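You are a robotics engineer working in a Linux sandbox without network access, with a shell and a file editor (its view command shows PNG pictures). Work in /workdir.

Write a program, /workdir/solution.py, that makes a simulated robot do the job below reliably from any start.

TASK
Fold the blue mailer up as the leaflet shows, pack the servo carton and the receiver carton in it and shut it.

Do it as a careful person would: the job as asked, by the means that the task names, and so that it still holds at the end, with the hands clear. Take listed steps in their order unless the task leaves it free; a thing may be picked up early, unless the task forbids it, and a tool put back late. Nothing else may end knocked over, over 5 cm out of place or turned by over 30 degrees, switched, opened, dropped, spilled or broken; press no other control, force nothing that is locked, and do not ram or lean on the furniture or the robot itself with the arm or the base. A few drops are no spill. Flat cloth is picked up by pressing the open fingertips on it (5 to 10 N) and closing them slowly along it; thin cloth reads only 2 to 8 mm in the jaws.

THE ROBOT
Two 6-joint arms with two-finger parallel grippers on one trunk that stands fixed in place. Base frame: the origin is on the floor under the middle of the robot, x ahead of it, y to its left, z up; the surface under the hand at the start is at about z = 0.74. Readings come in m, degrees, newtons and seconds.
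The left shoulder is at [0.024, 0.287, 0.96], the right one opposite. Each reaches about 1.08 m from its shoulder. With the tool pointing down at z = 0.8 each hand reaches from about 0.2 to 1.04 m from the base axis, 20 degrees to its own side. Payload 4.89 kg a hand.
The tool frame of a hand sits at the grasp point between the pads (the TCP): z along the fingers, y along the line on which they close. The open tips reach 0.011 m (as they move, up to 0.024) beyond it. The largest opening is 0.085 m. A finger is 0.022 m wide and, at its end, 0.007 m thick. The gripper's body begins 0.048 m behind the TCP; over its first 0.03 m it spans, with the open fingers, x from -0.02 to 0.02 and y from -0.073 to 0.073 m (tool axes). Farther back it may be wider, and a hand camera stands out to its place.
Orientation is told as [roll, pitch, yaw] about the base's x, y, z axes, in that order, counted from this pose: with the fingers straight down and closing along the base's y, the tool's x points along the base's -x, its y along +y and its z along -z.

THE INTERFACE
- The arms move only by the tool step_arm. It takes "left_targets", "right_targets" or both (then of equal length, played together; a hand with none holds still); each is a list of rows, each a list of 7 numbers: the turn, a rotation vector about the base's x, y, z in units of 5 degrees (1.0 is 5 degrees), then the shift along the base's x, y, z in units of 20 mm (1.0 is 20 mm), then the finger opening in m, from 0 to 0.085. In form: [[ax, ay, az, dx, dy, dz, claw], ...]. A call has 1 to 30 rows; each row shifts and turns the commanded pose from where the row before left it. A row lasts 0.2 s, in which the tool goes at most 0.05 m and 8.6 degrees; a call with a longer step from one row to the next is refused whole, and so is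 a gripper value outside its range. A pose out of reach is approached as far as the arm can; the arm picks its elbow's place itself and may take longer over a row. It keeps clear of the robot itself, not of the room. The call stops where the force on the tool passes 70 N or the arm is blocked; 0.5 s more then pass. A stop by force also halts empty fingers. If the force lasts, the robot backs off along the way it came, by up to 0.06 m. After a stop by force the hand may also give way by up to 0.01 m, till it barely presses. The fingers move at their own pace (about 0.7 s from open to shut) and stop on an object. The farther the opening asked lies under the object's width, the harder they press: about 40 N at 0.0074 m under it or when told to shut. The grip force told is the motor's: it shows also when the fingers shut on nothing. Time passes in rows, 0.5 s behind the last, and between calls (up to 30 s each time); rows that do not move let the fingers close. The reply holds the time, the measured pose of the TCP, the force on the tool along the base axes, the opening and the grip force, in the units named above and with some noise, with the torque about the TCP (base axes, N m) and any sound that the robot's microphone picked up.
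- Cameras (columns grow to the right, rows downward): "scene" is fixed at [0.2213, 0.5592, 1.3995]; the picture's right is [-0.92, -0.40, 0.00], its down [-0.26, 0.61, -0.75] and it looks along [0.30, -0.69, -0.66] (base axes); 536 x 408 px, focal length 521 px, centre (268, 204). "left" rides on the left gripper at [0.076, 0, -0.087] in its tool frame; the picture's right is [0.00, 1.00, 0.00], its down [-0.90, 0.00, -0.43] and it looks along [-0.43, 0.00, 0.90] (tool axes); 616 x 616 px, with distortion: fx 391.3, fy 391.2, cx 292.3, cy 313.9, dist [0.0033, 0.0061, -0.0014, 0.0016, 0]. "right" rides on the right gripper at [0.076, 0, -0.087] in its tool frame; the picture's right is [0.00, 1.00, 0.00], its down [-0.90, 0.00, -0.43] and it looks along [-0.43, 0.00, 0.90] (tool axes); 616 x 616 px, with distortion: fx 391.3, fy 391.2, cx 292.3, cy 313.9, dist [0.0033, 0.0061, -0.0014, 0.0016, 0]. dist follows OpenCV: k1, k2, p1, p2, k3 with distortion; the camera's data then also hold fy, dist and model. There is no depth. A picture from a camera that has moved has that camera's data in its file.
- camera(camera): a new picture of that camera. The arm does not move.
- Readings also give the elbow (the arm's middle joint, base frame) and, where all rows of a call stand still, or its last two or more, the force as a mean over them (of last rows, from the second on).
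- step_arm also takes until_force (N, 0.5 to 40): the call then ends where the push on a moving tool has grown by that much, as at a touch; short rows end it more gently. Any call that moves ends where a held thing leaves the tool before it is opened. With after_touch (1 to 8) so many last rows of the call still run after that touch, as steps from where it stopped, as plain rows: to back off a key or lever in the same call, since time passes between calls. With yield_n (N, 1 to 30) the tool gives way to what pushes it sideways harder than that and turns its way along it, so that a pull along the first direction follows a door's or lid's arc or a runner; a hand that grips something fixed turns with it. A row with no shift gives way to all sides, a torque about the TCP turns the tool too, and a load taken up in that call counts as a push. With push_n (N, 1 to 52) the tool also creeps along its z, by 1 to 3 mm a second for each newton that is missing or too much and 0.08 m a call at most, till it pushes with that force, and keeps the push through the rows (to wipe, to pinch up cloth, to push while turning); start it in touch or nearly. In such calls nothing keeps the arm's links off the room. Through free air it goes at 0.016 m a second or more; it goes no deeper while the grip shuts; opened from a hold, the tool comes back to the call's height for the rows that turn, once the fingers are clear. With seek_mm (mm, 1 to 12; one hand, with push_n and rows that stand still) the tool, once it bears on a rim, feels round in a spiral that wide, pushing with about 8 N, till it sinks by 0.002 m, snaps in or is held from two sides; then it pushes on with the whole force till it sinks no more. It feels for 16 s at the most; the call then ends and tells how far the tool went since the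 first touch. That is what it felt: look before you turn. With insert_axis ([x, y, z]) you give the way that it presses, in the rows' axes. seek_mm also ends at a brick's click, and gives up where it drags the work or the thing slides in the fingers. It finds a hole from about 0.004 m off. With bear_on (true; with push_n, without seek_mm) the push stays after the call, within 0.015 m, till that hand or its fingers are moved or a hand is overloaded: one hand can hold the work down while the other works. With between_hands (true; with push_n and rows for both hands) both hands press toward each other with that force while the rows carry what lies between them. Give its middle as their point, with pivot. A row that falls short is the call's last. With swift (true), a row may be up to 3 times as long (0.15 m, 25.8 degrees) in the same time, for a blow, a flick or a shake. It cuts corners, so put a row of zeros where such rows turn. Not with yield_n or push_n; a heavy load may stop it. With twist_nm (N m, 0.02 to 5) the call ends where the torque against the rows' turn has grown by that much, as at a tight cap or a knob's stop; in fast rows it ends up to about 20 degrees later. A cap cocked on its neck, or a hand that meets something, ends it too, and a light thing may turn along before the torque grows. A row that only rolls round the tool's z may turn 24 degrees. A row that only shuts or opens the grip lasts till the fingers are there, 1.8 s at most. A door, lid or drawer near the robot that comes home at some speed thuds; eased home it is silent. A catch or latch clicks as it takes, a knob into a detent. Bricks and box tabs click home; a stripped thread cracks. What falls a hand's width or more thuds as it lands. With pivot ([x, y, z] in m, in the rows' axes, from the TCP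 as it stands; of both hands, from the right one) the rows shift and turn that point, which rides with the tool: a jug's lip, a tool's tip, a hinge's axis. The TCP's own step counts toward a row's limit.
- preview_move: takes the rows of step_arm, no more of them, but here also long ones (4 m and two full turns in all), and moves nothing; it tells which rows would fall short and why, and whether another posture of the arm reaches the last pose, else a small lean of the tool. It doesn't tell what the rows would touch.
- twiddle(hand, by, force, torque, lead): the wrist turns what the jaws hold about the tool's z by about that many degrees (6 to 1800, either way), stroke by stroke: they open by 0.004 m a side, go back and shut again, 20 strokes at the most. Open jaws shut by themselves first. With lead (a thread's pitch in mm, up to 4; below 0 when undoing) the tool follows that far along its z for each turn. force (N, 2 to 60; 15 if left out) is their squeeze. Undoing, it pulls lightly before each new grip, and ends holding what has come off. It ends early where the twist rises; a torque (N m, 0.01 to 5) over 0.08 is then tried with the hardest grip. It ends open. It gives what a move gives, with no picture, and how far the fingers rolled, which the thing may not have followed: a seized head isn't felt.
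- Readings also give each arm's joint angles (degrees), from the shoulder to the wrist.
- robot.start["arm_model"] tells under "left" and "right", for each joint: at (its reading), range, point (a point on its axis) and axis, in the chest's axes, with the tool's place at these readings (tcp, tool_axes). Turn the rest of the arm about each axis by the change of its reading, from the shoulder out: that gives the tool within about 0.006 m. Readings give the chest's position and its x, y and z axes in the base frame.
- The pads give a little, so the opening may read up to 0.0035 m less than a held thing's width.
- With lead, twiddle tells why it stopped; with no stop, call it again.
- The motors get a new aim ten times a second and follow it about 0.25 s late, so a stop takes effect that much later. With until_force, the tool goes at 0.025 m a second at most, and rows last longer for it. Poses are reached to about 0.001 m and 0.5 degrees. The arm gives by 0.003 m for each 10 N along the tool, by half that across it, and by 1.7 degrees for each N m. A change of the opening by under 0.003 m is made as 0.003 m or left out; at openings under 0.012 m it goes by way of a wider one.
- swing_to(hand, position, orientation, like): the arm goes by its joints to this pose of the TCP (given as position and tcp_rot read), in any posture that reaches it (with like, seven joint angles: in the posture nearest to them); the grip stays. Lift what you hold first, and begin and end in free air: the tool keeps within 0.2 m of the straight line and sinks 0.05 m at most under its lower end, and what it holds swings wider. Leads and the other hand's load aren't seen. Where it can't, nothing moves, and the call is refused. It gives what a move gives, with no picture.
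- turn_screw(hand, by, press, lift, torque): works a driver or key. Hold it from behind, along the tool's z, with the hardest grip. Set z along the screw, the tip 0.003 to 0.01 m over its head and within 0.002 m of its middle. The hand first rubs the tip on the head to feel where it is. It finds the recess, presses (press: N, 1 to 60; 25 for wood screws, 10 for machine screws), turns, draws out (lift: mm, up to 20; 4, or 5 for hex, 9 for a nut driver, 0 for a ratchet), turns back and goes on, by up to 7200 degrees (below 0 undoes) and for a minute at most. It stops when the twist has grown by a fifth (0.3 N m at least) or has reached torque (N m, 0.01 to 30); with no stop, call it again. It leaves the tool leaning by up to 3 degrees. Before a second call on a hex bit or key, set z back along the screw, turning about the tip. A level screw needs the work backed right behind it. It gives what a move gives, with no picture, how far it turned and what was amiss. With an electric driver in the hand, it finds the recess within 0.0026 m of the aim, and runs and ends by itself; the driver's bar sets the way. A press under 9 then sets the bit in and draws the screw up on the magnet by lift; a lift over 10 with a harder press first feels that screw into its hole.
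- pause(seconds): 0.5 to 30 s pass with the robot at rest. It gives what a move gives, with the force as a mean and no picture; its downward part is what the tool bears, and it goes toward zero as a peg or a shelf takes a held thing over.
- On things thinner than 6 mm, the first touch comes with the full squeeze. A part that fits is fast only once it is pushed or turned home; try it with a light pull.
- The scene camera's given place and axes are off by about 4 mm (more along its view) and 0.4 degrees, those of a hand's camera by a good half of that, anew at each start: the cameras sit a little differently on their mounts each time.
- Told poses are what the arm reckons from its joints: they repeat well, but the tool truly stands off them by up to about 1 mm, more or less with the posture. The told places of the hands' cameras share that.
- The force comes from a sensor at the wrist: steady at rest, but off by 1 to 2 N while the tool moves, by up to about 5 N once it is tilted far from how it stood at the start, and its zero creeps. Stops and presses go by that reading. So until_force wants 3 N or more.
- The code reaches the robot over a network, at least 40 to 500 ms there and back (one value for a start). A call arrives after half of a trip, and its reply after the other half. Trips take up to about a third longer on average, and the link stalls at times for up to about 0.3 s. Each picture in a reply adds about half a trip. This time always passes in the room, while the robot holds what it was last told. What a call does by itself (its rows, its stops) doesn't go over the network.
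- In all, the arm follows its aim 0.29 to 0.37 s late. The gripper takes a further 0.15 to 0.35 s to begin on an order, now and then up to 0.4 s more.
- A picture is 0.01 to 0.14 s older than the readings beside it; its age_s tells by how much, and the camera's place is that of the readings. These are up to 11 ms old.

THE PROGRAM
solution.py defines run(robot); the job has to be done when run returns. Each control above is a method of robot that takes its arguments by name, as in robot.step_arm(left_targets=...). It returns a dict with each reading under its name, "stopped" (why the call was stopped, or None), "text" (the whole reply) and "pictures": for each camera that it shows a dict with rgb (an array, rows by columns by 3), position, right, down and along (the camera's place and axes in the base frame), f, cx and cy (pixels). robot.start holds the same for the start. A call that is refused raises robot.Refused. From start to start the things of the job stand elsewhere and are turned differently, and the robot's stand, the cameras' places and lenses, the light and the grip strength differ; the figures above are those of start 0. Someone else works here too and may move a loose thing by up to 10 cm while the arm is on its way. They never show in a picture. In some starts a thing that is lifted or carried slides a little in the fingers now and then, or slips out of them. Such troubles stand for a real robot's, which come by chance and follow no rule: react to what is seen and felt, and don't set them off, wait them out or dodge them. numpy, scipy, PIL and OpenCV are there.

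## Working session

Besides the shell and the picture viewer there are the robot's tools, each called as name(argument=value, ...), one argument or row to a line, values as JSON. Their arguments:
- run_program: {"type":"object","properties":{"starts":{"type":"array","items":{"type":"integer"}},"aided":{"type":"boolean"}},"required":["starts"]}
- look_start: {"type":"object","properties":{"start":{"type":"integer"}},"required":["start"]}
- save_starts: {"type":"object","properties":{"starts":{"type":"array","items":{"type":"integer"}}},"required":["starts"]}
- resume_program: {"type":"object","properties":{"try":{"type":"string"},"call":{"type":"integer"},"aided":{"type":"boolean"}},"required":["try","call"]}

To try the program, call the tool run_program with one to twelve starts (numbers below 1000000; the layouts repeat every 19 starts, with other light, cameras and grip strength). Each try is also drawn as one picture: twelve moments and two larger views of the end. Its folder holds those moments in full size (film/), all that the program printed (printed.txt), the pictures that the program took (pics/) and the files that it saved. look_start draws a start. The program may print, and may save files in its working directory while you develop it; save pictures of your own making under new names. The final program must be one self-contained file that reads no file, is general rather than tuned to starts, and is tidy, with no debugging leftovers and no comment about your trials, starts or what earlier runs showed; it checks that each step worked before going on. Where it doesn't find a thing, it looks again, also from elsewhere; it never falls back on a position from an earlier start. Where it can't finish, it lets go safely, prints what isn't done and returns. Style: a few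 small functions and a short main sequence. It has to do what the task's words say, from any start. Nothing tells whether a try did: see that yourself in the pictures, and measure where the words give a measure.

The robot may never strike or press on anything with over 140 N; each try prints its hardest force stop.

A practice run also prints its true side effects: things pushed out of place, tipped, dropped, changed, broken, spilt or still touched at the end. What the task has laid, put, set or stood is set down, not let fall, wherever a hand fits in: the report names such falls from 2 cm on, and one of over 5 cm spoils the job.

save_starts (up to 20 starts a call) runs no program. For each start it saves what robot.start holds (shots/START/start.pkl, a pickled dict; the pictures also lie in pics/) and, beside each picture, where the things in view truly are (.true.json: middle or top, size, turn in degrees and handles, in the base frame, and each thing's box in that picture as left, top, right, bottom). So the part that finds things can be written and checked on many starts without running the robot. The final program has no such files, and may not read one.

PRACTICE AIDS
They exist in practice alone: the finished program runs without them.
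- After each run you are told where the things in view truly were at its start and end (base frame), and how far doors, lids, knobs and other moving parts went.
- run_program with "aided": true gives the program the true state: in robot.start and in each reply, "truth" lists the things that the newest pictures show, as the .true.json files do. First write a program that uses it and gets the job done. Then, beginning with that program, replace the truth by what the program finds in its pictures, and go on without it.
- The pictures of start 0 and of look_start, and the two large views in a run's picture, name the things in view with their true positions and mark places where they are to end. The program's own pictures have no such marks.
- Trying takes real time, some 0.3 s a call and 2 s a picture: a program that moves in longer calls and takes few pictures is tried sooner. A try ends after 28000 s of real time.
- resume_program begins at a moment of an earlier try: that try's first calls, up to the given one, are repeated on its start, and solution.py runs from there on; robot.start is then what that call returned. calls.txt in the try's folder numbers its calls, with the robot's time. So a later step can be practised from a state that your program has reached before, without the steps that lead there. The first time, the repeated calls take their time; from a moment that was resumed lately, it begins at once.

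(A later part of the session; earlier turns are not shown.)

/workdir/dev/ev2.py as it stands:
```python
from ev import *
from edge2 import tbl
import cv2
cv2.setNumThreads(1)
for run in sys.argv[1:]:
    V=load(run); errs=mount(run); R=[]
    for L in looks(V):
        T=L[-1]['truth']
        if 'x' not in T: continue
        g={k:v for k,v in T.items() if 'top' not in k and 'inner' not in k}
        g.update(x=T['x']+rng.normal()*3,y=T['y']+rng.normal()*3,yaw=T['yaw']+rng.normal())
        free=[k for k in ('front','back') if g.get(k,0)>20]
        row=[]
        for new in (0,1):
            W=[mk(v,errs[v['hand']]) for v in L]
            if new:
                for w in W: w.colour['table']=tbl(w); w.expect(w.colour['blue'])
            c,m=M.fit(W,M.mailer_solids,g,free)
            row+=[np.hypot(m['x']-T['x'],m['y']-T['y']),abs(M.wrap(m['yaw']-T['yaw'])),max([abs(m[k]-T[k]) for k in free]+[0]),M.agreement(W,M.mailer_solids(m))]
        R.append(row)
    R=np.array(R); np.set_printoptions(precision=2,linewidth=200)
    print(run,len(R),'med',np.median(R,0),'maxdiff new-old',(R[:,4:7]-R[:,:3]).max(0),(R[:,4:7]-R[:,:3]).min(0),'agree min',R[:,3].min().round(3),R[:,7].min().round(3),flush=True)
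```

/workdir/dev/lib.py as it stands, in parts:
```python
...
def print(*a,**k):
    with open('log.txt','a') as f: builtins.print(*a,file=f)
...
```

View /workdir/dev/m1.png

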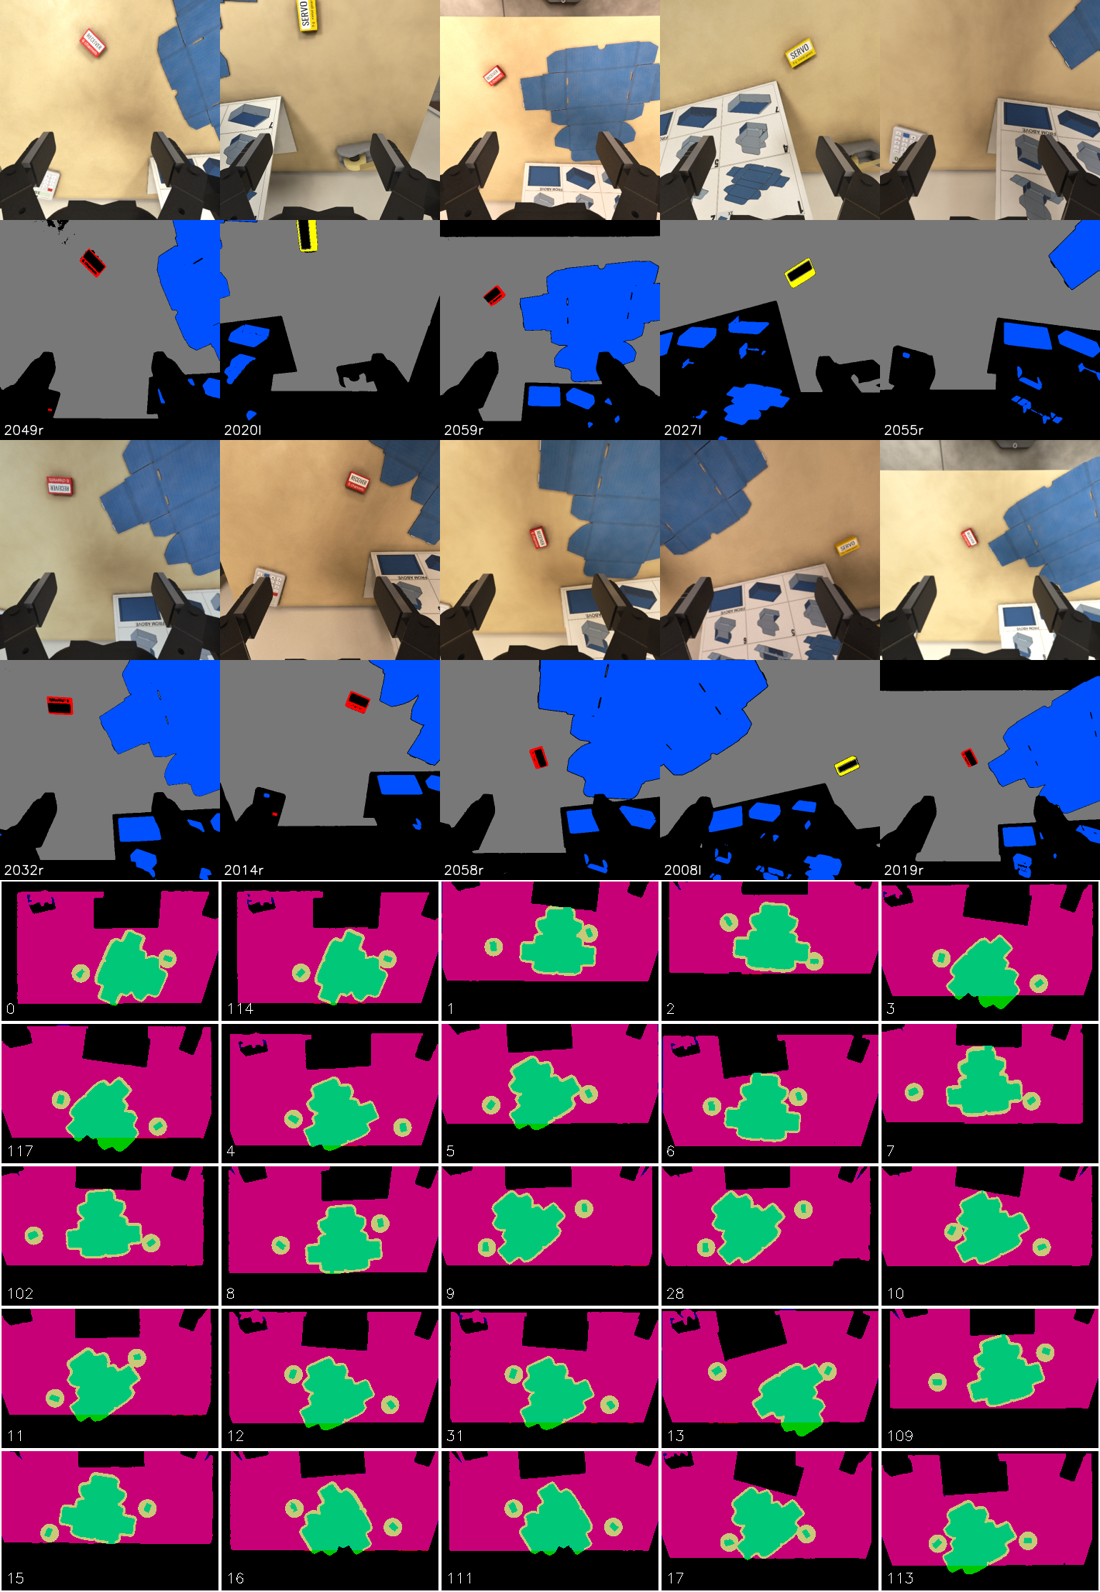

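```bash
cd /workdir/dev; (OMP_NUM_THREADS=1 python ev2.py 057_start10 057_start11 057_start15 > a.txt &  OMP_NUM_THREADS=1 python ev2.py 057_start17 057_start28 057_start31 > b.txt; wait); cat a.txt b.txt; cp main.py ../solution.py; python -m py_compile ../solution.py; python -c "print([(s,s%19) for s in (2049,2059,2032,2014,2058,2008,2056,2019)])"
```

```text
057_start10 25 med [1.32 0.16 0.79 0.99 1.36 0.15 0.75 0.99] maxdiff new-old [0.32 0.23 0.7 ] [-0.63 -0.32 -2.64] agree min 0.966 0.966
057_start11 25 med [0.65 0.23 1.05 0.98 0.67 0.21 0.96 0.98] maxdiff new-old [0.13 0.16 0.56] [-0.3  -0.18 -0.59] agree min 0.961 0.961
057_start15 26 med [1.16 0.17 0.71 0.99 1.21 0.18 0.7  0.99] maxdiff new-old [0.37 0.29 1.98] [-0.49 -0.12 -2.17] agree min 0.966 0.965
057_start17 25 med [1.14 0.29 0.83 0.99 1.06 0.31 0.76 0.99] maxdiff new-old [0.18 0.12 0.39] [-0.27 -0.1  -0.45] agree min 0.965 0.966
057_start28 25 med [1.5  0.31 0.85 0.99 1.5  0.29 0.75 0.99] maxdiff new-old [0.8  0.24 0.61] [-0.6  -0.38 -3.92] agree min 0.967 0.966
057_start31 25 med [0.9  0.34 0.8  0.99 0.89 0.39 0.9  0.99] maxdiff new-old [0.18 0.18 1.12] [-0.33 -0.14 -2.73] agree min 0.966 0.967
[(2049, 16), (2059, 7), (2032, 18), (2014, 0), (2058, 6), (2008, 13), (2056, 4), (2019, 5)]
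```

View /workdir/runs/058_start111/film.png

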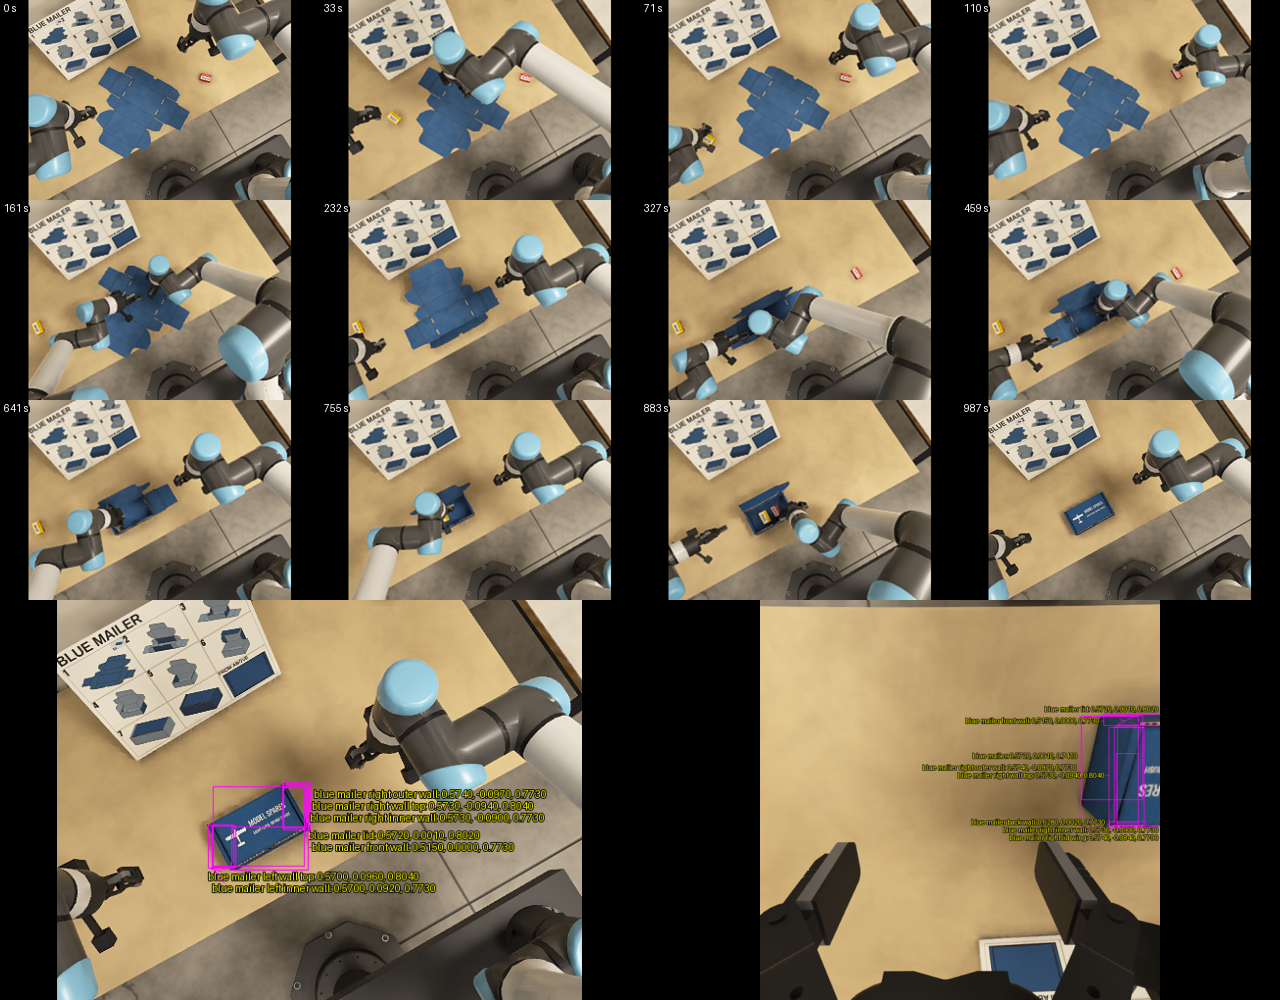

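run_program(
  starts=[2049,2059,2032,2058,2008,2056],
)

```text
start 2049: the program ran to its end; ended at 1036 s after 433 calls; force stops 0; side effects: none; picture: runs/062_start2049/film.png
truly, at the start (base frame, m): blue mailer middle [0.615, -0.09, 0.741], turned 32.0 degrees; servo carton middle [0.682, 0.242, 0.749], turned 25.0 degrees; blue mailer inside top [0.613, -0.086, 0.743], turned 32.0 degrees; receiver carton middle [0.558, -0.404, 0.748], turned 47.0 degrees; blue mailer tuck flap middle [0.48, 0.129, 0.741], turned to -0.0 degrees (shut 90.0, open 0.0); blue mailer right lid wing middle [0.617, 0.117, 0.741], turned to 0.0 degrees (shut 90.0, open 0.0); blue mailer lid middle [0.524, 0.059, 0.741], turned to -0.0 degrees (shut 90.0, open 0.0); blue mailer right back ear middle [0.672, 0.047, 0.741], turned to 0.0 degrees (shut 90.0, open 0.0); blue mailer back wall middle [0.569, -0.015, 0.741], turned to -0.0 degrees (shut 90.0, open 0.0); blue mailer left front ear middle [0.559, -0.227, 0.741], turned to -0.0 degrees (shut 90.0, open 0.0); blue mailer left lid wing middle [0.43, 0.001, 0.741], turned to 0.0 degrees (shut 90.0, open 0.0); blue mailer front wall middle [0.662, -0.164, 0.741], turned to 0.0 degrees (shut 90.0, open 0.0); blue mailer left back ear middle [0.468, -0.079, 0.741], turned to 0.0 degrees (shut 90.0, open 0.0); blue mailer left outer wall middle [0.505, -0.158, 0.741], turned to -0.0 degrees (shut 90.0, open 0.0); blue mailer left wall top middle [0.475, -0.177, 0.741], turned to 0.0 degrees (shut 90.0, open 0.0); blue mailer right outer wall middle [0.726, -0.021, 0.741], turned to -0.0 degrees (shut 90.0, open 0.0)
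truly, at the end (base frame, m): blue mailer middle [0.574, 0.003, 0.741], turned -89.0 degrees; blue mailer left wall top middle [0.572, 0.099, 0.805], turned to 90.2 degrees (shut 90.0, open 0.0); blue mailer right wall top middle [0.576, -0.092, 0.804], turned to 92.0 degrees (shut 90.0, open 0.0); blue mailer left outer wall middle [0.572, 0.102, 0.773], turned to 89.6 degrees (shut 90.0, open 0.0); blue mailer right outer wall middle [0.576, -0.095, 0.773], turned to 89.6 degrees (shut 90.0, open 0.0); blue mailer left inner wall middle [0.572, 0.095, 0.774], turned to 89.1 degrees (shut 90.0, open 0.0); blue mailer right inner wall middle [0.576, -0.088, 0.773], turned to 87.4 degrees (shut 90.0, open 0.0); blue mailer left lid wing middle [0.573, 0.089, 0.779], turned to 93.8 degrees (shut 90.0, open 0.0); blue mailer right lid wing middle [0.577, -0.082, 0.779], turned to 94.6 degrees (shut 90.0, open 0.0); blue mailer lid middle [0.574, 0.003, 0.802], turned to 91.2 degrees (shut 90.0, open 0.0); blue mailer front wall middle [0.517, 0.002, 0.773], turned to 89.2 degrees (shut 90.0, open 0.0); blue mailer tuck flap middle [0.52, 0.002, 0.772], turned to 88.4 degrees (shut 90.0, open 0.0); blue mailer back wall middle [0.63, 0.005, 0.773], turned to 91.2 degrees (shut 90.0, open 0.0)
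truly, parts that move: blue mailer tuck flap turns from 90 (shut) to 0 (open) degrees: -0 at the start, -0 to 111.8 on the way, 88.4 at the end; blue mailer right lid wing turns from 90 (shut) to 0 (open) degrees: 0 at the start, 0 to 161.6 on the way, 94.6 at the end; blue mailer lid turns from 90 (shut) to 0 (open) degrees: -0 at the start, -5.4 to 91.2 on the way, 91.2 at the end; blue mailer right back ear turns from 90 (shut) to 0 (open) degrees: 0 at the start, -56.9 to 149.5 on the way, 89.5 at the end; blue mailer back wall turns from 90 (shut) to 0 (open) degrees: -0 at the start, -0 to 156.2 on the way, 91.2 at the end; blue mailer left front ear turns from 90 (shut) to 0 (open) degrees: -0 at the start, -57.9 to 155.8 on the way, 89.5 at the end; blue mailer left lid wing turns from 90 (shut) to 0 (open) degrees: 0 at the start, 0 to 161.5 on the way, 93.8 at the end; blue mailer front wall turns from 90 (shut) to 0 (open) degrees: 0 at the start, 0 to 156.3 on the way, 89.2 at the end
The mailer is folded, packed and shut.

start 2059: the program ran to its end; ended at 1041 s after 431 calls; force stops 1, the hardest at 70 N; side effects: none; picture: runs/062_start2059/film.png
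truly, at the start (base frame, m): blue mailer middle [0.592, 0.04, 0.741], turned -85.0 degrees; servo carton middle [0.6, 0.495, 0.749], turned -66.0 degrees; blue mailer inside top [0.596, 0.041, 0.743], turned -85.0 degrees; receiver carton middle [0.551, -0.264, 0.748], turned 126.0 degrees; blue mailer left inner wall middle [0.574, 0.239, 0.741], turned to 0.0 degrees (shut 90.0, open 0.0); blue mailer left wall top middle [0.577, 0.204, 0.741], turned to 0.0 degrees (shut 90.0, open 0.0); blue mailer left outer wall middle [0.58, 0.17, 0.741], turned to -0.0 degrees (shut 90.0, open 0.0); blue mailer left front ear middle [0.495, 0.152, 0.741], turned to -0.0 degrees (shut 90.0, open 0.0); blue mailer right front ear middle [0.516, -0.087, 0.741], turned to -0.0 degrees (shut 90.0, open 0.0); blue mailer right wall top middle [0.606, -0.124, 0.741], turned to 0.0 degrees (shut 90.0, open 0.0); blue mailer right outer wall middle [0.603, -0.089, 0.741], turned to -0.0 degrees (shut 90.0, open 0.0); blue mailer right inner wall middle [0.609, -0.158, 0.741], turned to 0.0 degrees (shut 90.0, open 0.0); blue mailer left back ear middle [0.667, 0.167, 0.741], turned to 0.0 degrees (shut 90.0, open 0.0); blue mailer right back ear middle [0.688, -0.072, 0.741], turned to 0.0 degrees (shut 90.0, open 0.0); blue mailer front wall middle [0.504, 0.032, 0.741], turned to 0.0 degrees (shut 90.0, open 0.0); blue mailer left lid wing middle [0.756, 0.165, 0.741], turned to 0.0 degrees (shut 90.0, open 0.0)
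truly, at the end (base frame, m): blue mailer right wall top middle [0.566, -0.091, 0.804], turned to 91.6 degrees (shut 90.0, open 0.0); blue mailer left wall top middle [0.562, 0.099, 0.804], turned to 90.5 degrees (shut 90.0, open 0.0); blue mailer right outer wall middle [0.567, -0.095, 0.773], turned to 89.6 degrees (shut 90.0, open 0.0); blue mailer left outer wall middle [0.562, 0.102, 0.773], turned to 89.6 degrees (shut 90.0, open 0.0); blue mailer right front ear middle [0.535, -0.092, 0.772], turned to 89.5 degrees (shut 90.0, open 0.0); blue mailer right inner wall middle [0.566, -0.087, 0.773], turned to 87.7 degrees (shut 90.0, open 0.0); blue mailer right lid wing middle [0.567, -0.081, 0.779], turned to 94.5 degrees (shut 90.0, open 0.0); blue mailer left lid wing middle [0.563, 0.089, 0.779], turned to 94.5 degrees (shut 90.0, open 0.0); blue mailer lid middle [0.565, 0.004, 0.802], turned to 91.2 degrees (shut 90.0, open 0.0); blue mailer front wall middle [0.507, 0.003, 0.773], turned to 89.2 degrees (shut 90.0, open 0.0); blue mailer tuck flap middle [0.51, 0.003, 0.772], turned to 88.4 degrees (shut 90.0, open 0.0); blue mailer back wall middle [0.62, 0.005, 0.773], turned to 91.2 degrees (shut 90.0, open 0.0)
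truly, parts that move: blue mailer left inner wall turns from 90 (shut) to 0 (open) degrees: 0 at the start, -0.2 to 109 on the way, 88.9 at the end; blue mailer left wall top turns from 90 (shut) to 0 (open) degrees: 0 at the start, 0 to 94.1 on the way, 90.5 at the end; blue mailer left outer wall turns from 90 (shut) to 0 (open) degrees: -0 at the start, -0.2 to 90.4 on the way, 89.6 at the end; blue mailer left front ear turns from 90 (shut) to 0 (open) degrees: -0 at the start, -46.8 to 149.7 on the way, 89.5 at the end; blue mailer right front ear turns from 90 (shut) to 0 (open) degrees: -0 at the start, -46.8 to 150.1 on the way, 89.5 at the end; blue mailer right wall top turns from 90 (shut) to 0 (open) degrees: 0 at the start, -0.1 to 99.6 on the way, 91.6 at the end; blue mailer right outer wall turns from 90 (shut) to 0 (open) degrees: -0 at the start, -0 to 90.4 on the way, 89.6 at the end; blue mailer right inner wall turns from 90 (shut) to 0 (open) degrees: 0 at the start, -0.1 to 108.9 on the way, 87.7 at the end
The mailer is folded, packed and shut.

start 2032: the program ran to its end; ended at 1003 s after 421 calls; force stops 0; side effects: none; picture: runs/062_start2032/film.png
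truly, at the start (base frame, m): blue mailer middle [0.43, 0.074, 0.741], turned -62.0 degrees; servo carton middle [0.451, 0.346, 0.749], turned -46.0 degrees; blue mailer inside top [0.434, 0.076, 0.743], turned -62.0 degrees; receiver carton middle [0.467, -0.24, 0.748], turned -92.0 degrees; blue mailer right inner wall middle [0.523, -0.103, 0.741], turned to 0.0 degrees (shut 90.0, open 0.0); blue mailer right wall top middle [0.507, -0.072, 0.741], turned to 0.0 degrees (shut 90.0, open 0.0); blue mailer right outer wall middle [0.491, -0.041, 0.741], turned to -0.0 degrees (shut 90.0, open 0.0); blue mailer right front ear middle [0.409, -0.073, 0.741], turned to -0.0 degrees (shut 90.0, open 0.0); blue mailer right back ear middle [0.563, 0.008, 0.741], turned to 0.0 degrees (shut 90.0, open 0.0); blue mailer right lid wing middle [0.636, 0.057, 0.741], turned to 0.0 degrees (shut 90.0, open 0.0); blue mailer tuck flap middle [0.658, 0.193, 0.741], turned to -0.0 degrees (shut 90.0, open 0.0); blue mailer left lid wing middle [0.534, 0.253, 0.741], turned to 0.0 degrees (shut 90.0, open 0.0); blue mailer front wall middle [0.352, 0.033, 0.741], turned to 0.0 degrees (shut 90.0, open 0.0); blue mailer back wall middle [0.508, 0.115, 0.741], turned to -0.0 degrees (shut 90.0, open 0.0); blue mailer lid middle [0.585, 0.155, 0.741], turned to -0.0 degrees (shut 90.0, open 0.0); leaflet middle [0.868, 0.101, 0.873], turned -86.0 degrees
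truly, at the end (base frame, m): blue mailer middle [0.495, 0.005, 0.741], turned -87.0 degrees; blue mailer left wall top middle [0.49, 0.1, 0.805], turned to 90.3 degrees (shut 90.0, open 0.0); blue mailer right wall top middle [0.499, -0.09, 0.804], turned to 92.1 degrees (shut 90.0, open 0.0); blue mailer left outer wall middle [0.49, 0.103, 0.773], turned to 89.6 degrees (shut 90.0, open 0.0); blue mailer right outer wall middle [0.499, -0.094, 0.773], turned to 89.6 degrees (shut 90.0, open 0.0); blue mailer left lid wing middle [0.492, 0.09, 0.779], turned to 93.5 degrees (shut 90.0, open 0.0); blue mailer right inner wall middle [0.499, -0.087, 0.773], turned to 87.3 degrees (shut 90.0, open 0.0); blue mailer right lid wing middle [0.499, -0.081, 0.779], turned to 93.3 degrees (shut 90.0, open 0.0); blue mailer lid middle [0.495, 0.005, 0.802], turned to 91.2 degrees (shut 90.0, open 0.0); blue mailer front wall middle [0.438, 0.002, 0.773], turned to 89.2 degrees (shut 90.0, open 0.0); blue mailer tuck flap middle [0.441, 0.002, 0.772], turned to 88.4 degrees (shut 90.0, open 0.0); blue mailer back wall middle [0.55, 0.007, 0.773], turned to 91.2 degrees (shut 90.0, open 0.0)
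truly, parts that move: blue mailer right inner wall turns from 90 (shut) to 0 (open) degrees: 0 at the start, 0 to 109.1 on the way, 87.3 at the end; blue mailer right wall top turns from 90 (shut) to 0 (open) degrees: 0 at the start, 0 to 99.3 on the way, 92.1 at the end; blue mailer right outer wall turns from 90 (shut) to 0 (open) degrees: -0 at the start, -0 to 90.4 on the way, 89.6 at the end; blue mailer right front ear turns from 90 (shut) to 0 (open) degrees: -0 at the start, -50.4 to 150.7 on the way, 89.5 at the end; blue mailer right back ear turns from 90 (shut) to 0 (open) degrees: 0 at the start, -53 to 149.5 on the way, 89.5 at the end; blue mailer right lid wing turns from 90 (shut) to 0 (open) degrees: 0 at the start, 0 to 159.8 on the way, 93.3 at the end; blue mailer tuck flap turns from 90 (shut) to 0 (open) degrees: -0 at the start, -0 to 112.7 on the way, 88.4 at the end; blue mailer left lid wing turns from 90 (shut) to 0 (open) degrees: 0 at the start, 0 to 159.7 on the way, 93.5 at the end
The mailer is folded, packed and shut.

start 2058: the program ran to its end; ended at 968 s after 412 calls; force stops 0; side effects: none; picture: runs/062_start2058/film.png
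truly, at the start (base frame, m): blue mailer middle [0.429, 0.05, 0.741], turned -94.0 degrees; servo carton middle [0.519, 0.378, 0.749], turned -176.0 degrees; blue mailer inside top [0.433, 0.05, 0.743], turned -94.0 degrees; receiver carton middle [0.582, -0.184, 0.748], turned 18.0 degrees; blue mailer right back ear middle [0.507, -0.076, 0.741], turned to 0.0 degrees (shut 90.0, open 0.0); blue mailer right lid wing middle [0.596, -0.072, 0.741], turned to 0.0 degrees (shut 90.0, open 0.0); blue mailer right inner wall middle [0.415, -0.149, 0.741], turned to 0.0 degrees (shut 90.0, open 0.0); blue mailer right wall top middle [0.418, -0.115, 0.741], turned to 0.0 degrees (shut 90.0, open 0.0); blue mailer right outer wall middle [0.42, -0.08, 0.741], turned to -0.0 degrees (shut 90.0, open 0.0); tape dispenser middle [0.88, 0.53, 0.776], turned -78.0 degrees; blue mailer back wall middle [0.517, 0.044, 0.741], turned to -0.0 degrees (shut 90.0, open 0.0); blue mailer lid middle [0.603, 0.038, 0.741], turned to -0.0 degrees (shut 90.0, open 0.0); blue mailer right front ear middle [0.334, -0.064, 0.741], turned to -0.0 degrees (shut 90.0, open 0.0); blue mailer tuck flap middle [0.686, 0.032, 0.741], turned to -0.0 degrees (shut 90.0, open 0.0); blue mailer left inner wall middle [0.443, 0.249, 0.741], turned to 0.0 degrees (shut 90.0, open 0.0); blue mailer front wall middle [0.342, 0.056, 0.741], turned to 0.0 degrees (shut 90.0, open 0.0)
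truly, at the end (base frame, m): blue mailer right wall top middle [0.448, -0.093, 0.804], turned to 91.8 degrees (shut 90.0, open 0.0); blue mailer left wall top middle [0.45, 0.098, 0.805], turned to 90.3 degrees (shut 90.0, open 0.0); blue mailer right outer wall middle [0.448, -0.096, 0.773], turned to 89.6 degrees (shut 90.0, open 0.0); blue mailer left outer wall middle [0.45, 0.101, 0.773], turned to 89.6 degrees (shut 90.0, open 0.0); blue mailer right inner wall middle [0.448, -0.089, 0.773], turned to 87.5 degrees (shut 90.0, open 0.0); blue mailer right lid wing middle [0.449, -0.083, 0.779], turned to 93.5 degrees (shut 90.0, open 0.0); blue mailer left lid wing middle [0.45, 0.088, 0.779], turned to 93.7 degrees (shut 90.0, open 0.0); blue mailer lid middle [0.449, 0.003, 0.802], turned to 91.2 degrees (shut 90.0, open 0.0); blue mailer front wall middle [0.392, 0.003, 0.773], turned to 89.2 degrees (shut 90.0, open 0.0); blue mailer tuck flap middle [0.395, 0.003, 0.772], turned to 88.4 degrees (shut 90.0, open 0.0); blue mailer back wall middle [0.505, 0.002, 0.773], turned to 91.2 degrees (shut 90.0, open 0.0); leaflet middle [0.82, 0.103, 0.873], turned -82.0 degrees
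truly, parts that move: blue mailer right back ear turns from 90 (shut) to 0 (open) degrees: 0 at the start, -59.3 to 150.3 on the way, 89.5 at the end; blue mailer right lid wing turns from 90 (shut) to 0 (open) degrees: 0 at the start, 0 to 159.8 on the way, 93.5 at the end; blue mailer right inner wall turns from 90 (shut) to 0 (open) degrees: 0 at the start, -0.1 to 108.7 on the way, 87.5 at the end; blue mailer right wall top turns from 90 (shut) to 0 (open) degrees: 0 at the start, -0.1 to 99.6 on the way, 91.8 at the end; blue mailer right outer wall turns from 90 (shut) to 0 (open) degrees: -0 at the start, -0 to 90.4 on the way, 89.6 at the end; blue mailer back wall turns from 90 (shut) to 0 (open) degrees: -0 at the start, -0 to 156.9 on the way, 91.2 at the end; blue mailer lid turns from 90 (shut) to 0 (open) degrees: -0 at the start, -5.8 to 91.2 on the way, 91.2 at the end; blue mailer right front ear turns from 90 (shut) to 0 (open) degrees: -0 at the start, -53.4 to 154.2 on the way, 89.5 at the end
The mailer is folded, packed and shut.

start 2008: the program ran to its end; ended at 990 s after 422 calls; force stops 0; side effects: none; picture: runs/062_start2008/film.png
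truly, at the start (base frame, m): blue mailer middle [0.513, -0.116, 0.741], turned 122.0 degrees; servo carton middle [0.643, 0.345, 0.749], turned 121.0 degrees; blue mailer inside top [0.509, -0.118, 0.743], turned 122.0 degrees; receiver carton middle [0.641, -0.372, 0.748], turned 152.0 degrees; blue mailer left inner wall middle [0.617, -0.286, 0.741], turned to 0.0 degrees (shut 90.0, open 0.0); blue mailer left wall top middle [0.599, -0.257, 0.741], turned to 0.0 degrees (shut 90.0, open 0.0); blue mailer left back ear middle [0.502, -0.264, 0.741], turned to 0.0 degrees (shut 90.0, open 0.0); blue mailer left outer wall middle [0.581, -0.227, 0.741], turned to -0.0 degrees (shut 90.0, open 0.0); blue mailer left lid wing middle [0.422, -0.302, 0.741], turned to 0.0 degrees (shut 90.0, open 0.0); blue mailer right front ear middle [0.524, 0.031, 0.741], turned to -0.0 degrees (shut 90.0, open 0.0); blue mailer left front ear middle [0.649, -0.173, 0.741], turned to -0.0 degrees (shut 90.0, open 0.0); blue mailer right wall top middle [0.426, 0.024, 0.741], turned to 0.0 degrees (shut 90.0, open 0.0); blue mailer right outer wall middle [0.445, -0.006, 0.741], turned to -0.0 degrees (shut 90.0, open 0.0); blue mailer right inner wall middle [0.409, 0.053, 0.741], turned to 0.0 degrees (shut 90.0, open 0.0); blue mailer front wall middle [0.588, -0.07, 0.741], turned to 0.0 degrees (shut 90.0, open 0.0); blue mailer back wall middle [0.438, -0.162, 0.741], turned to -0.0 degrees (shut 90.0, open 0.0)
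truly, at the end (base frame, m): blue mailer middle [0.456, 0.006, 0.741], turned -87.0 degrees; blue mailer right wall top middle [0.462, -0.089, 0.804], turned to 91.9 degrees (shut 90.0, open 0.0); blue mailer left wall top middle [0.45, 0.101, 0.804], turned to 90.7 degrees (shut 90.0, open 0.0); blue mailer right outer wall middle [0.462, -0.092, 0.773], turned to 89.6 degrees (shut 90.0, open 0.0); blue mailer left outer wall middle [0.45, 0.104, 0.773], turned to 89.6 degrees (shut 90.0, open 0.0); blue mailer right lid wing middle [0.462, -0.08, 0.779], turned to 92.7 degrees (shut 90.0, open 0.0); blue mailer right inner wall middle [0.461, -0.085, 0.773], turned to 87.5 degrees (shut 90.0, open 0.0); blue mailer left lid wing middle [0.452, 0.092, 0.779], turned to 92.9 degrees (shut 90.0, open 0.0); blue mailer left inner wall middle [0.451, 0.097, 0.773], turned to 88.7 degrees (shut 90.0, open 0.0); blue mailer lid middle [0.456, 0.006, 0.802], turned to 91.2 degrees (shut 90.0, open 0.0); blue mailer front wall middle [0.399, 0.003, 0.773], turned to 89.2 degrees (shut 90.0, open 0.0); blue mailer tuck flap middle [0.402, 0.003, 0.772], turned to 88.4 degrees (shut 90.0, open 0.0); blue mailer back wall middle [0.512, 0.009, 0.773], turned to 91.2 degrees (shut 90.0, open 0.0)
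truly, parts that move: blue mailer left inner wall turns from 90 (shut) to 0 (open) degrees: 0 at the start, 0 to 108.9 on the way, 88.7 at the end; blue mailer left wall top turns from 90 (shut) to 0 (open) degrees: 0 at the start, 0 to 96.4 on the way, 90.7 at the end; blue mailer left back ear turns from 90 (shut) to 0 (open) degrees: 0 at the start, -58.8 to 149.2 on the way, 89.5 at the end; blue mailer left outer wall turns from 90 (shut) to 0 (open) degrees: -0 at the start, -0.2 to 90.4 on the way, 89.6 at the end; blue mailer left lid wing turns from 90 (shut) to 0 (open) degrees: 0 at the start, 0 to 159.2 on the way, 92.9 at the end; blue mailer right front ear turns from 90 (shut) to 0 (open) degrees: -0 at the start, -46.7 to 151.2 on the way, 89.5 at the end; blue mailer left front ear turns from 90 (shut) to 0 (open) degrees: -0 at the start, -46.7 to 150.9 on the way, 89.5 at the end; blue mailer right wall top turns from 90 (shut) to 0 (open) degrees: 0 at the start, -0.1 to 99.6 on the way, 91.9 at the end
The mailer is folded, packed and shut.

start 2056: the program ran to its end; ended at 921 s after 405 calls; force stops 0; side effects: none; picture: runs/062_start2056/film.png
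truly, at the start (base frame, m): blue mailer middle [0.4, -0.068, 0.741], turned -67.0 degrees; servo carton middle [0.429, 0.238, 0.749], turned 56.0 degrees; blue mailer inside top [0.404, -0.067, 0.743], turned -67.0 degrees; receiver carton middle [0.375, -0.463, 0.748], turned -168.0 degrees; blue mailer tuck flap middle [0.638, 0.031, 0.741], turned to -0.0 degrees (shut 90.0, open 0.0); blue mailer left lid wing middle [0.519, 0.101, 0.741], turned to 0.0 degrees (shut 90.0, open 0.0); blue mailer lid middle [0.561, -0.001, 0.741], turned to -0.0 degrees (shut 90.0, open 0.0); blue mailer left back ear middle [0.434, 0.076, 0.741], turned to 0.0 degrees (shut 90.0, open 0.0); blue mailer back wall middle [0.482, -0.034, 0.741], turned to -0.0 degrees (shut 90.0, open 0.0); blue mailer right lid wing middle [0.604, -0.102, 0.741], turned to 0.0 degrees (shut 90.0, open 0.0); leaflet middle [0.855, -0.048, 0.873], turned -87.0 degrees; blue mailer right back ear middle [0.526, -0.145, 0.741], turned to 0.0 degrees (shut 90.0, open 0.0); blue mailer left outer wall middle [0.35, 0.052, 0.741], turned to -0.0 degrees (shut 90.0, open 0.0); blue mailer right inner wall middle [0.477, -0.252, 0.741], turned to 0.0 degrees (shut 90.0, open 0.0); blue mailer left wall top middle [0.337, 0.084, 0.741], turned to 0.0 degrees (shut 90.0, open 0.0); blue mailer right wall top middle [0.464, -0.22, 0.741], turned to 0.0 degrees (shut 90.0, open 0.0)
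truly, at the end (base frame, m): blue mailer middle [0.481, 0.004, 0.741], turned -89.0 degrees; blue mailer left wall top middle [0.479, 0.099, 0.805], turned to 90.4 degrees (shut 90.0, open 0.0); blue mailer right wall top middle [0.482, -0.091, 0.804], turned to 91.8 degrees (shut 90.0, open 0.0); blue mailer left outer wall middle [0.479, 0.102, 0.773], turned to 89.6 degrees (shut 90.0, open 0.0); blue mailer right outer wall middle [0.482, -0.095, 0.773], turned to 89.6 degrees (shut 90.0, open 0.0); blue mailer left inner wall middle [0.479, 0.095, 0.773], turned to 88.9 degrees (shut 90.0, open 0.0); blue mailer left lid wing middle [0.48, 0.089, 0.779], turned to 93.4 degrees (shut 90.0, open 0.0); blue mailer right inner wall middle [0.482, -0.088, 0.773], turned to 87.6 degrees (shut 90.0, open 0.0); blue mailer right lid wing middle [0.483, -0.082, 0.779], turned to 93.7 degrees (shut 90.0, open 0.0); blue mailer lid middle [0.481, 0.004, 0.802], turned to 91.2 degrees (shut 90.0, open 0.0); blue mailer front wall middle [0.424, 0.003, 0.773], turned to 89.2 degrees (shut 90.0, open 0.0); blue mailer tuck flap middle [0.427, 0.003, 0.772], turned to 88.4 degrees (shut 90.0, open 0.0); blue mailer back wall middle [0.536, 0.005, 0.773], turned to 91.2 degrees (shut 90.0, open 0.0)
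truly, parts that move: blue mailer tuck flap turns from 90 (shut) to 0 (open) degrees: -0 at the start, -0 to 113.6 on the way, 88.4 at the end; blue mailer left lid wing turns from 90 (shut) to 0 (open) degrees: 0 at the start, 0 to 160 on the way, 93.4 at the end; blue mailer lid turns from 90 (shut) to 0 (open) degrees: -0 at the start, -5.1 to 91.2 on the way, 91.2 at the end; blue mailer left back ear turns from 90 (shut) to 0 (open) degrees: 0 at the start, -59.5 to 151.6 on the way, 89.5 at the end; blue mailer back wall turns from 90 (shut) to 0 (open) degrees: -0 at the start, -0 to 156.9 on the way, 91.2 at the end; blue mailer right lid wing turns from 90 (shut) to 0 (open) degrees: 0 at the start, 0 to 160.3 on the way, 93.7 at the end; blue mailer right back ear turns from 90 (shut) to 0 (open) degrees: 0 at the start, -59.5 to 149.9 on the way, 89.5 at the end; blue mailer left outer wall turns from 90 (shut) to 0 (open) degrees: -0 at the start, -0.2 to 90.4 on the way, 89.6 at the end
The mailer is folded, packed and shut.
```

```bash
cd /workdir/dev; cat > ends.py <<'E'
import sys,glob,json,numpy as np,cv2
ims=[]
for d in sorted(glob.glob(f'/workdir/runs/{sys.argv[1]}_*')):
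    fs=sorted(glob.glob(d+'/pics/*_right.png'),key=lambda f:int(f.split('/')[-1].split('_')[0]))
    L=sorted(glob.glob(d+'/pics/*_left.png'),key=lambda f:int(f.split('/')[-1].split('_')[0]))
    col=[cv2.resize(cv2.imread(f)[40:500,80:540][::-1,::-1],(230,230),interpolation=cv2.INTER_AREA) for f in (L[-2],fs[-2],fs[-1])]
    cv2.putText(col[0],d.split('start')[1],(4,18),0,0.6,(0,0,0),2)
    ims.append(np.vstack(col))
while len(ims)%6: ims.append(ims[0]*0)
cv2.imwrite('m1.png',np.vstack([np.hstack(ims[i:i+6]) for i in range(0,len(ims),6)]))
E
python ends.py 062; python -c "print([(s,s%19) for s in range(57000,57019)])"
```

```text
[(57000, 0), (57001, 1), (57002, 2), (57003, 3), (57004, 4), (57005, 5), (57006, 6), (57007, 7), (57008, 8), (57009, 9), (57010, 10), (57011, 11), (57012, 12), (57013, 13), (57014, 14), (57015, 15), (57016, 16), (57017, 17), (57018, 18)]
```

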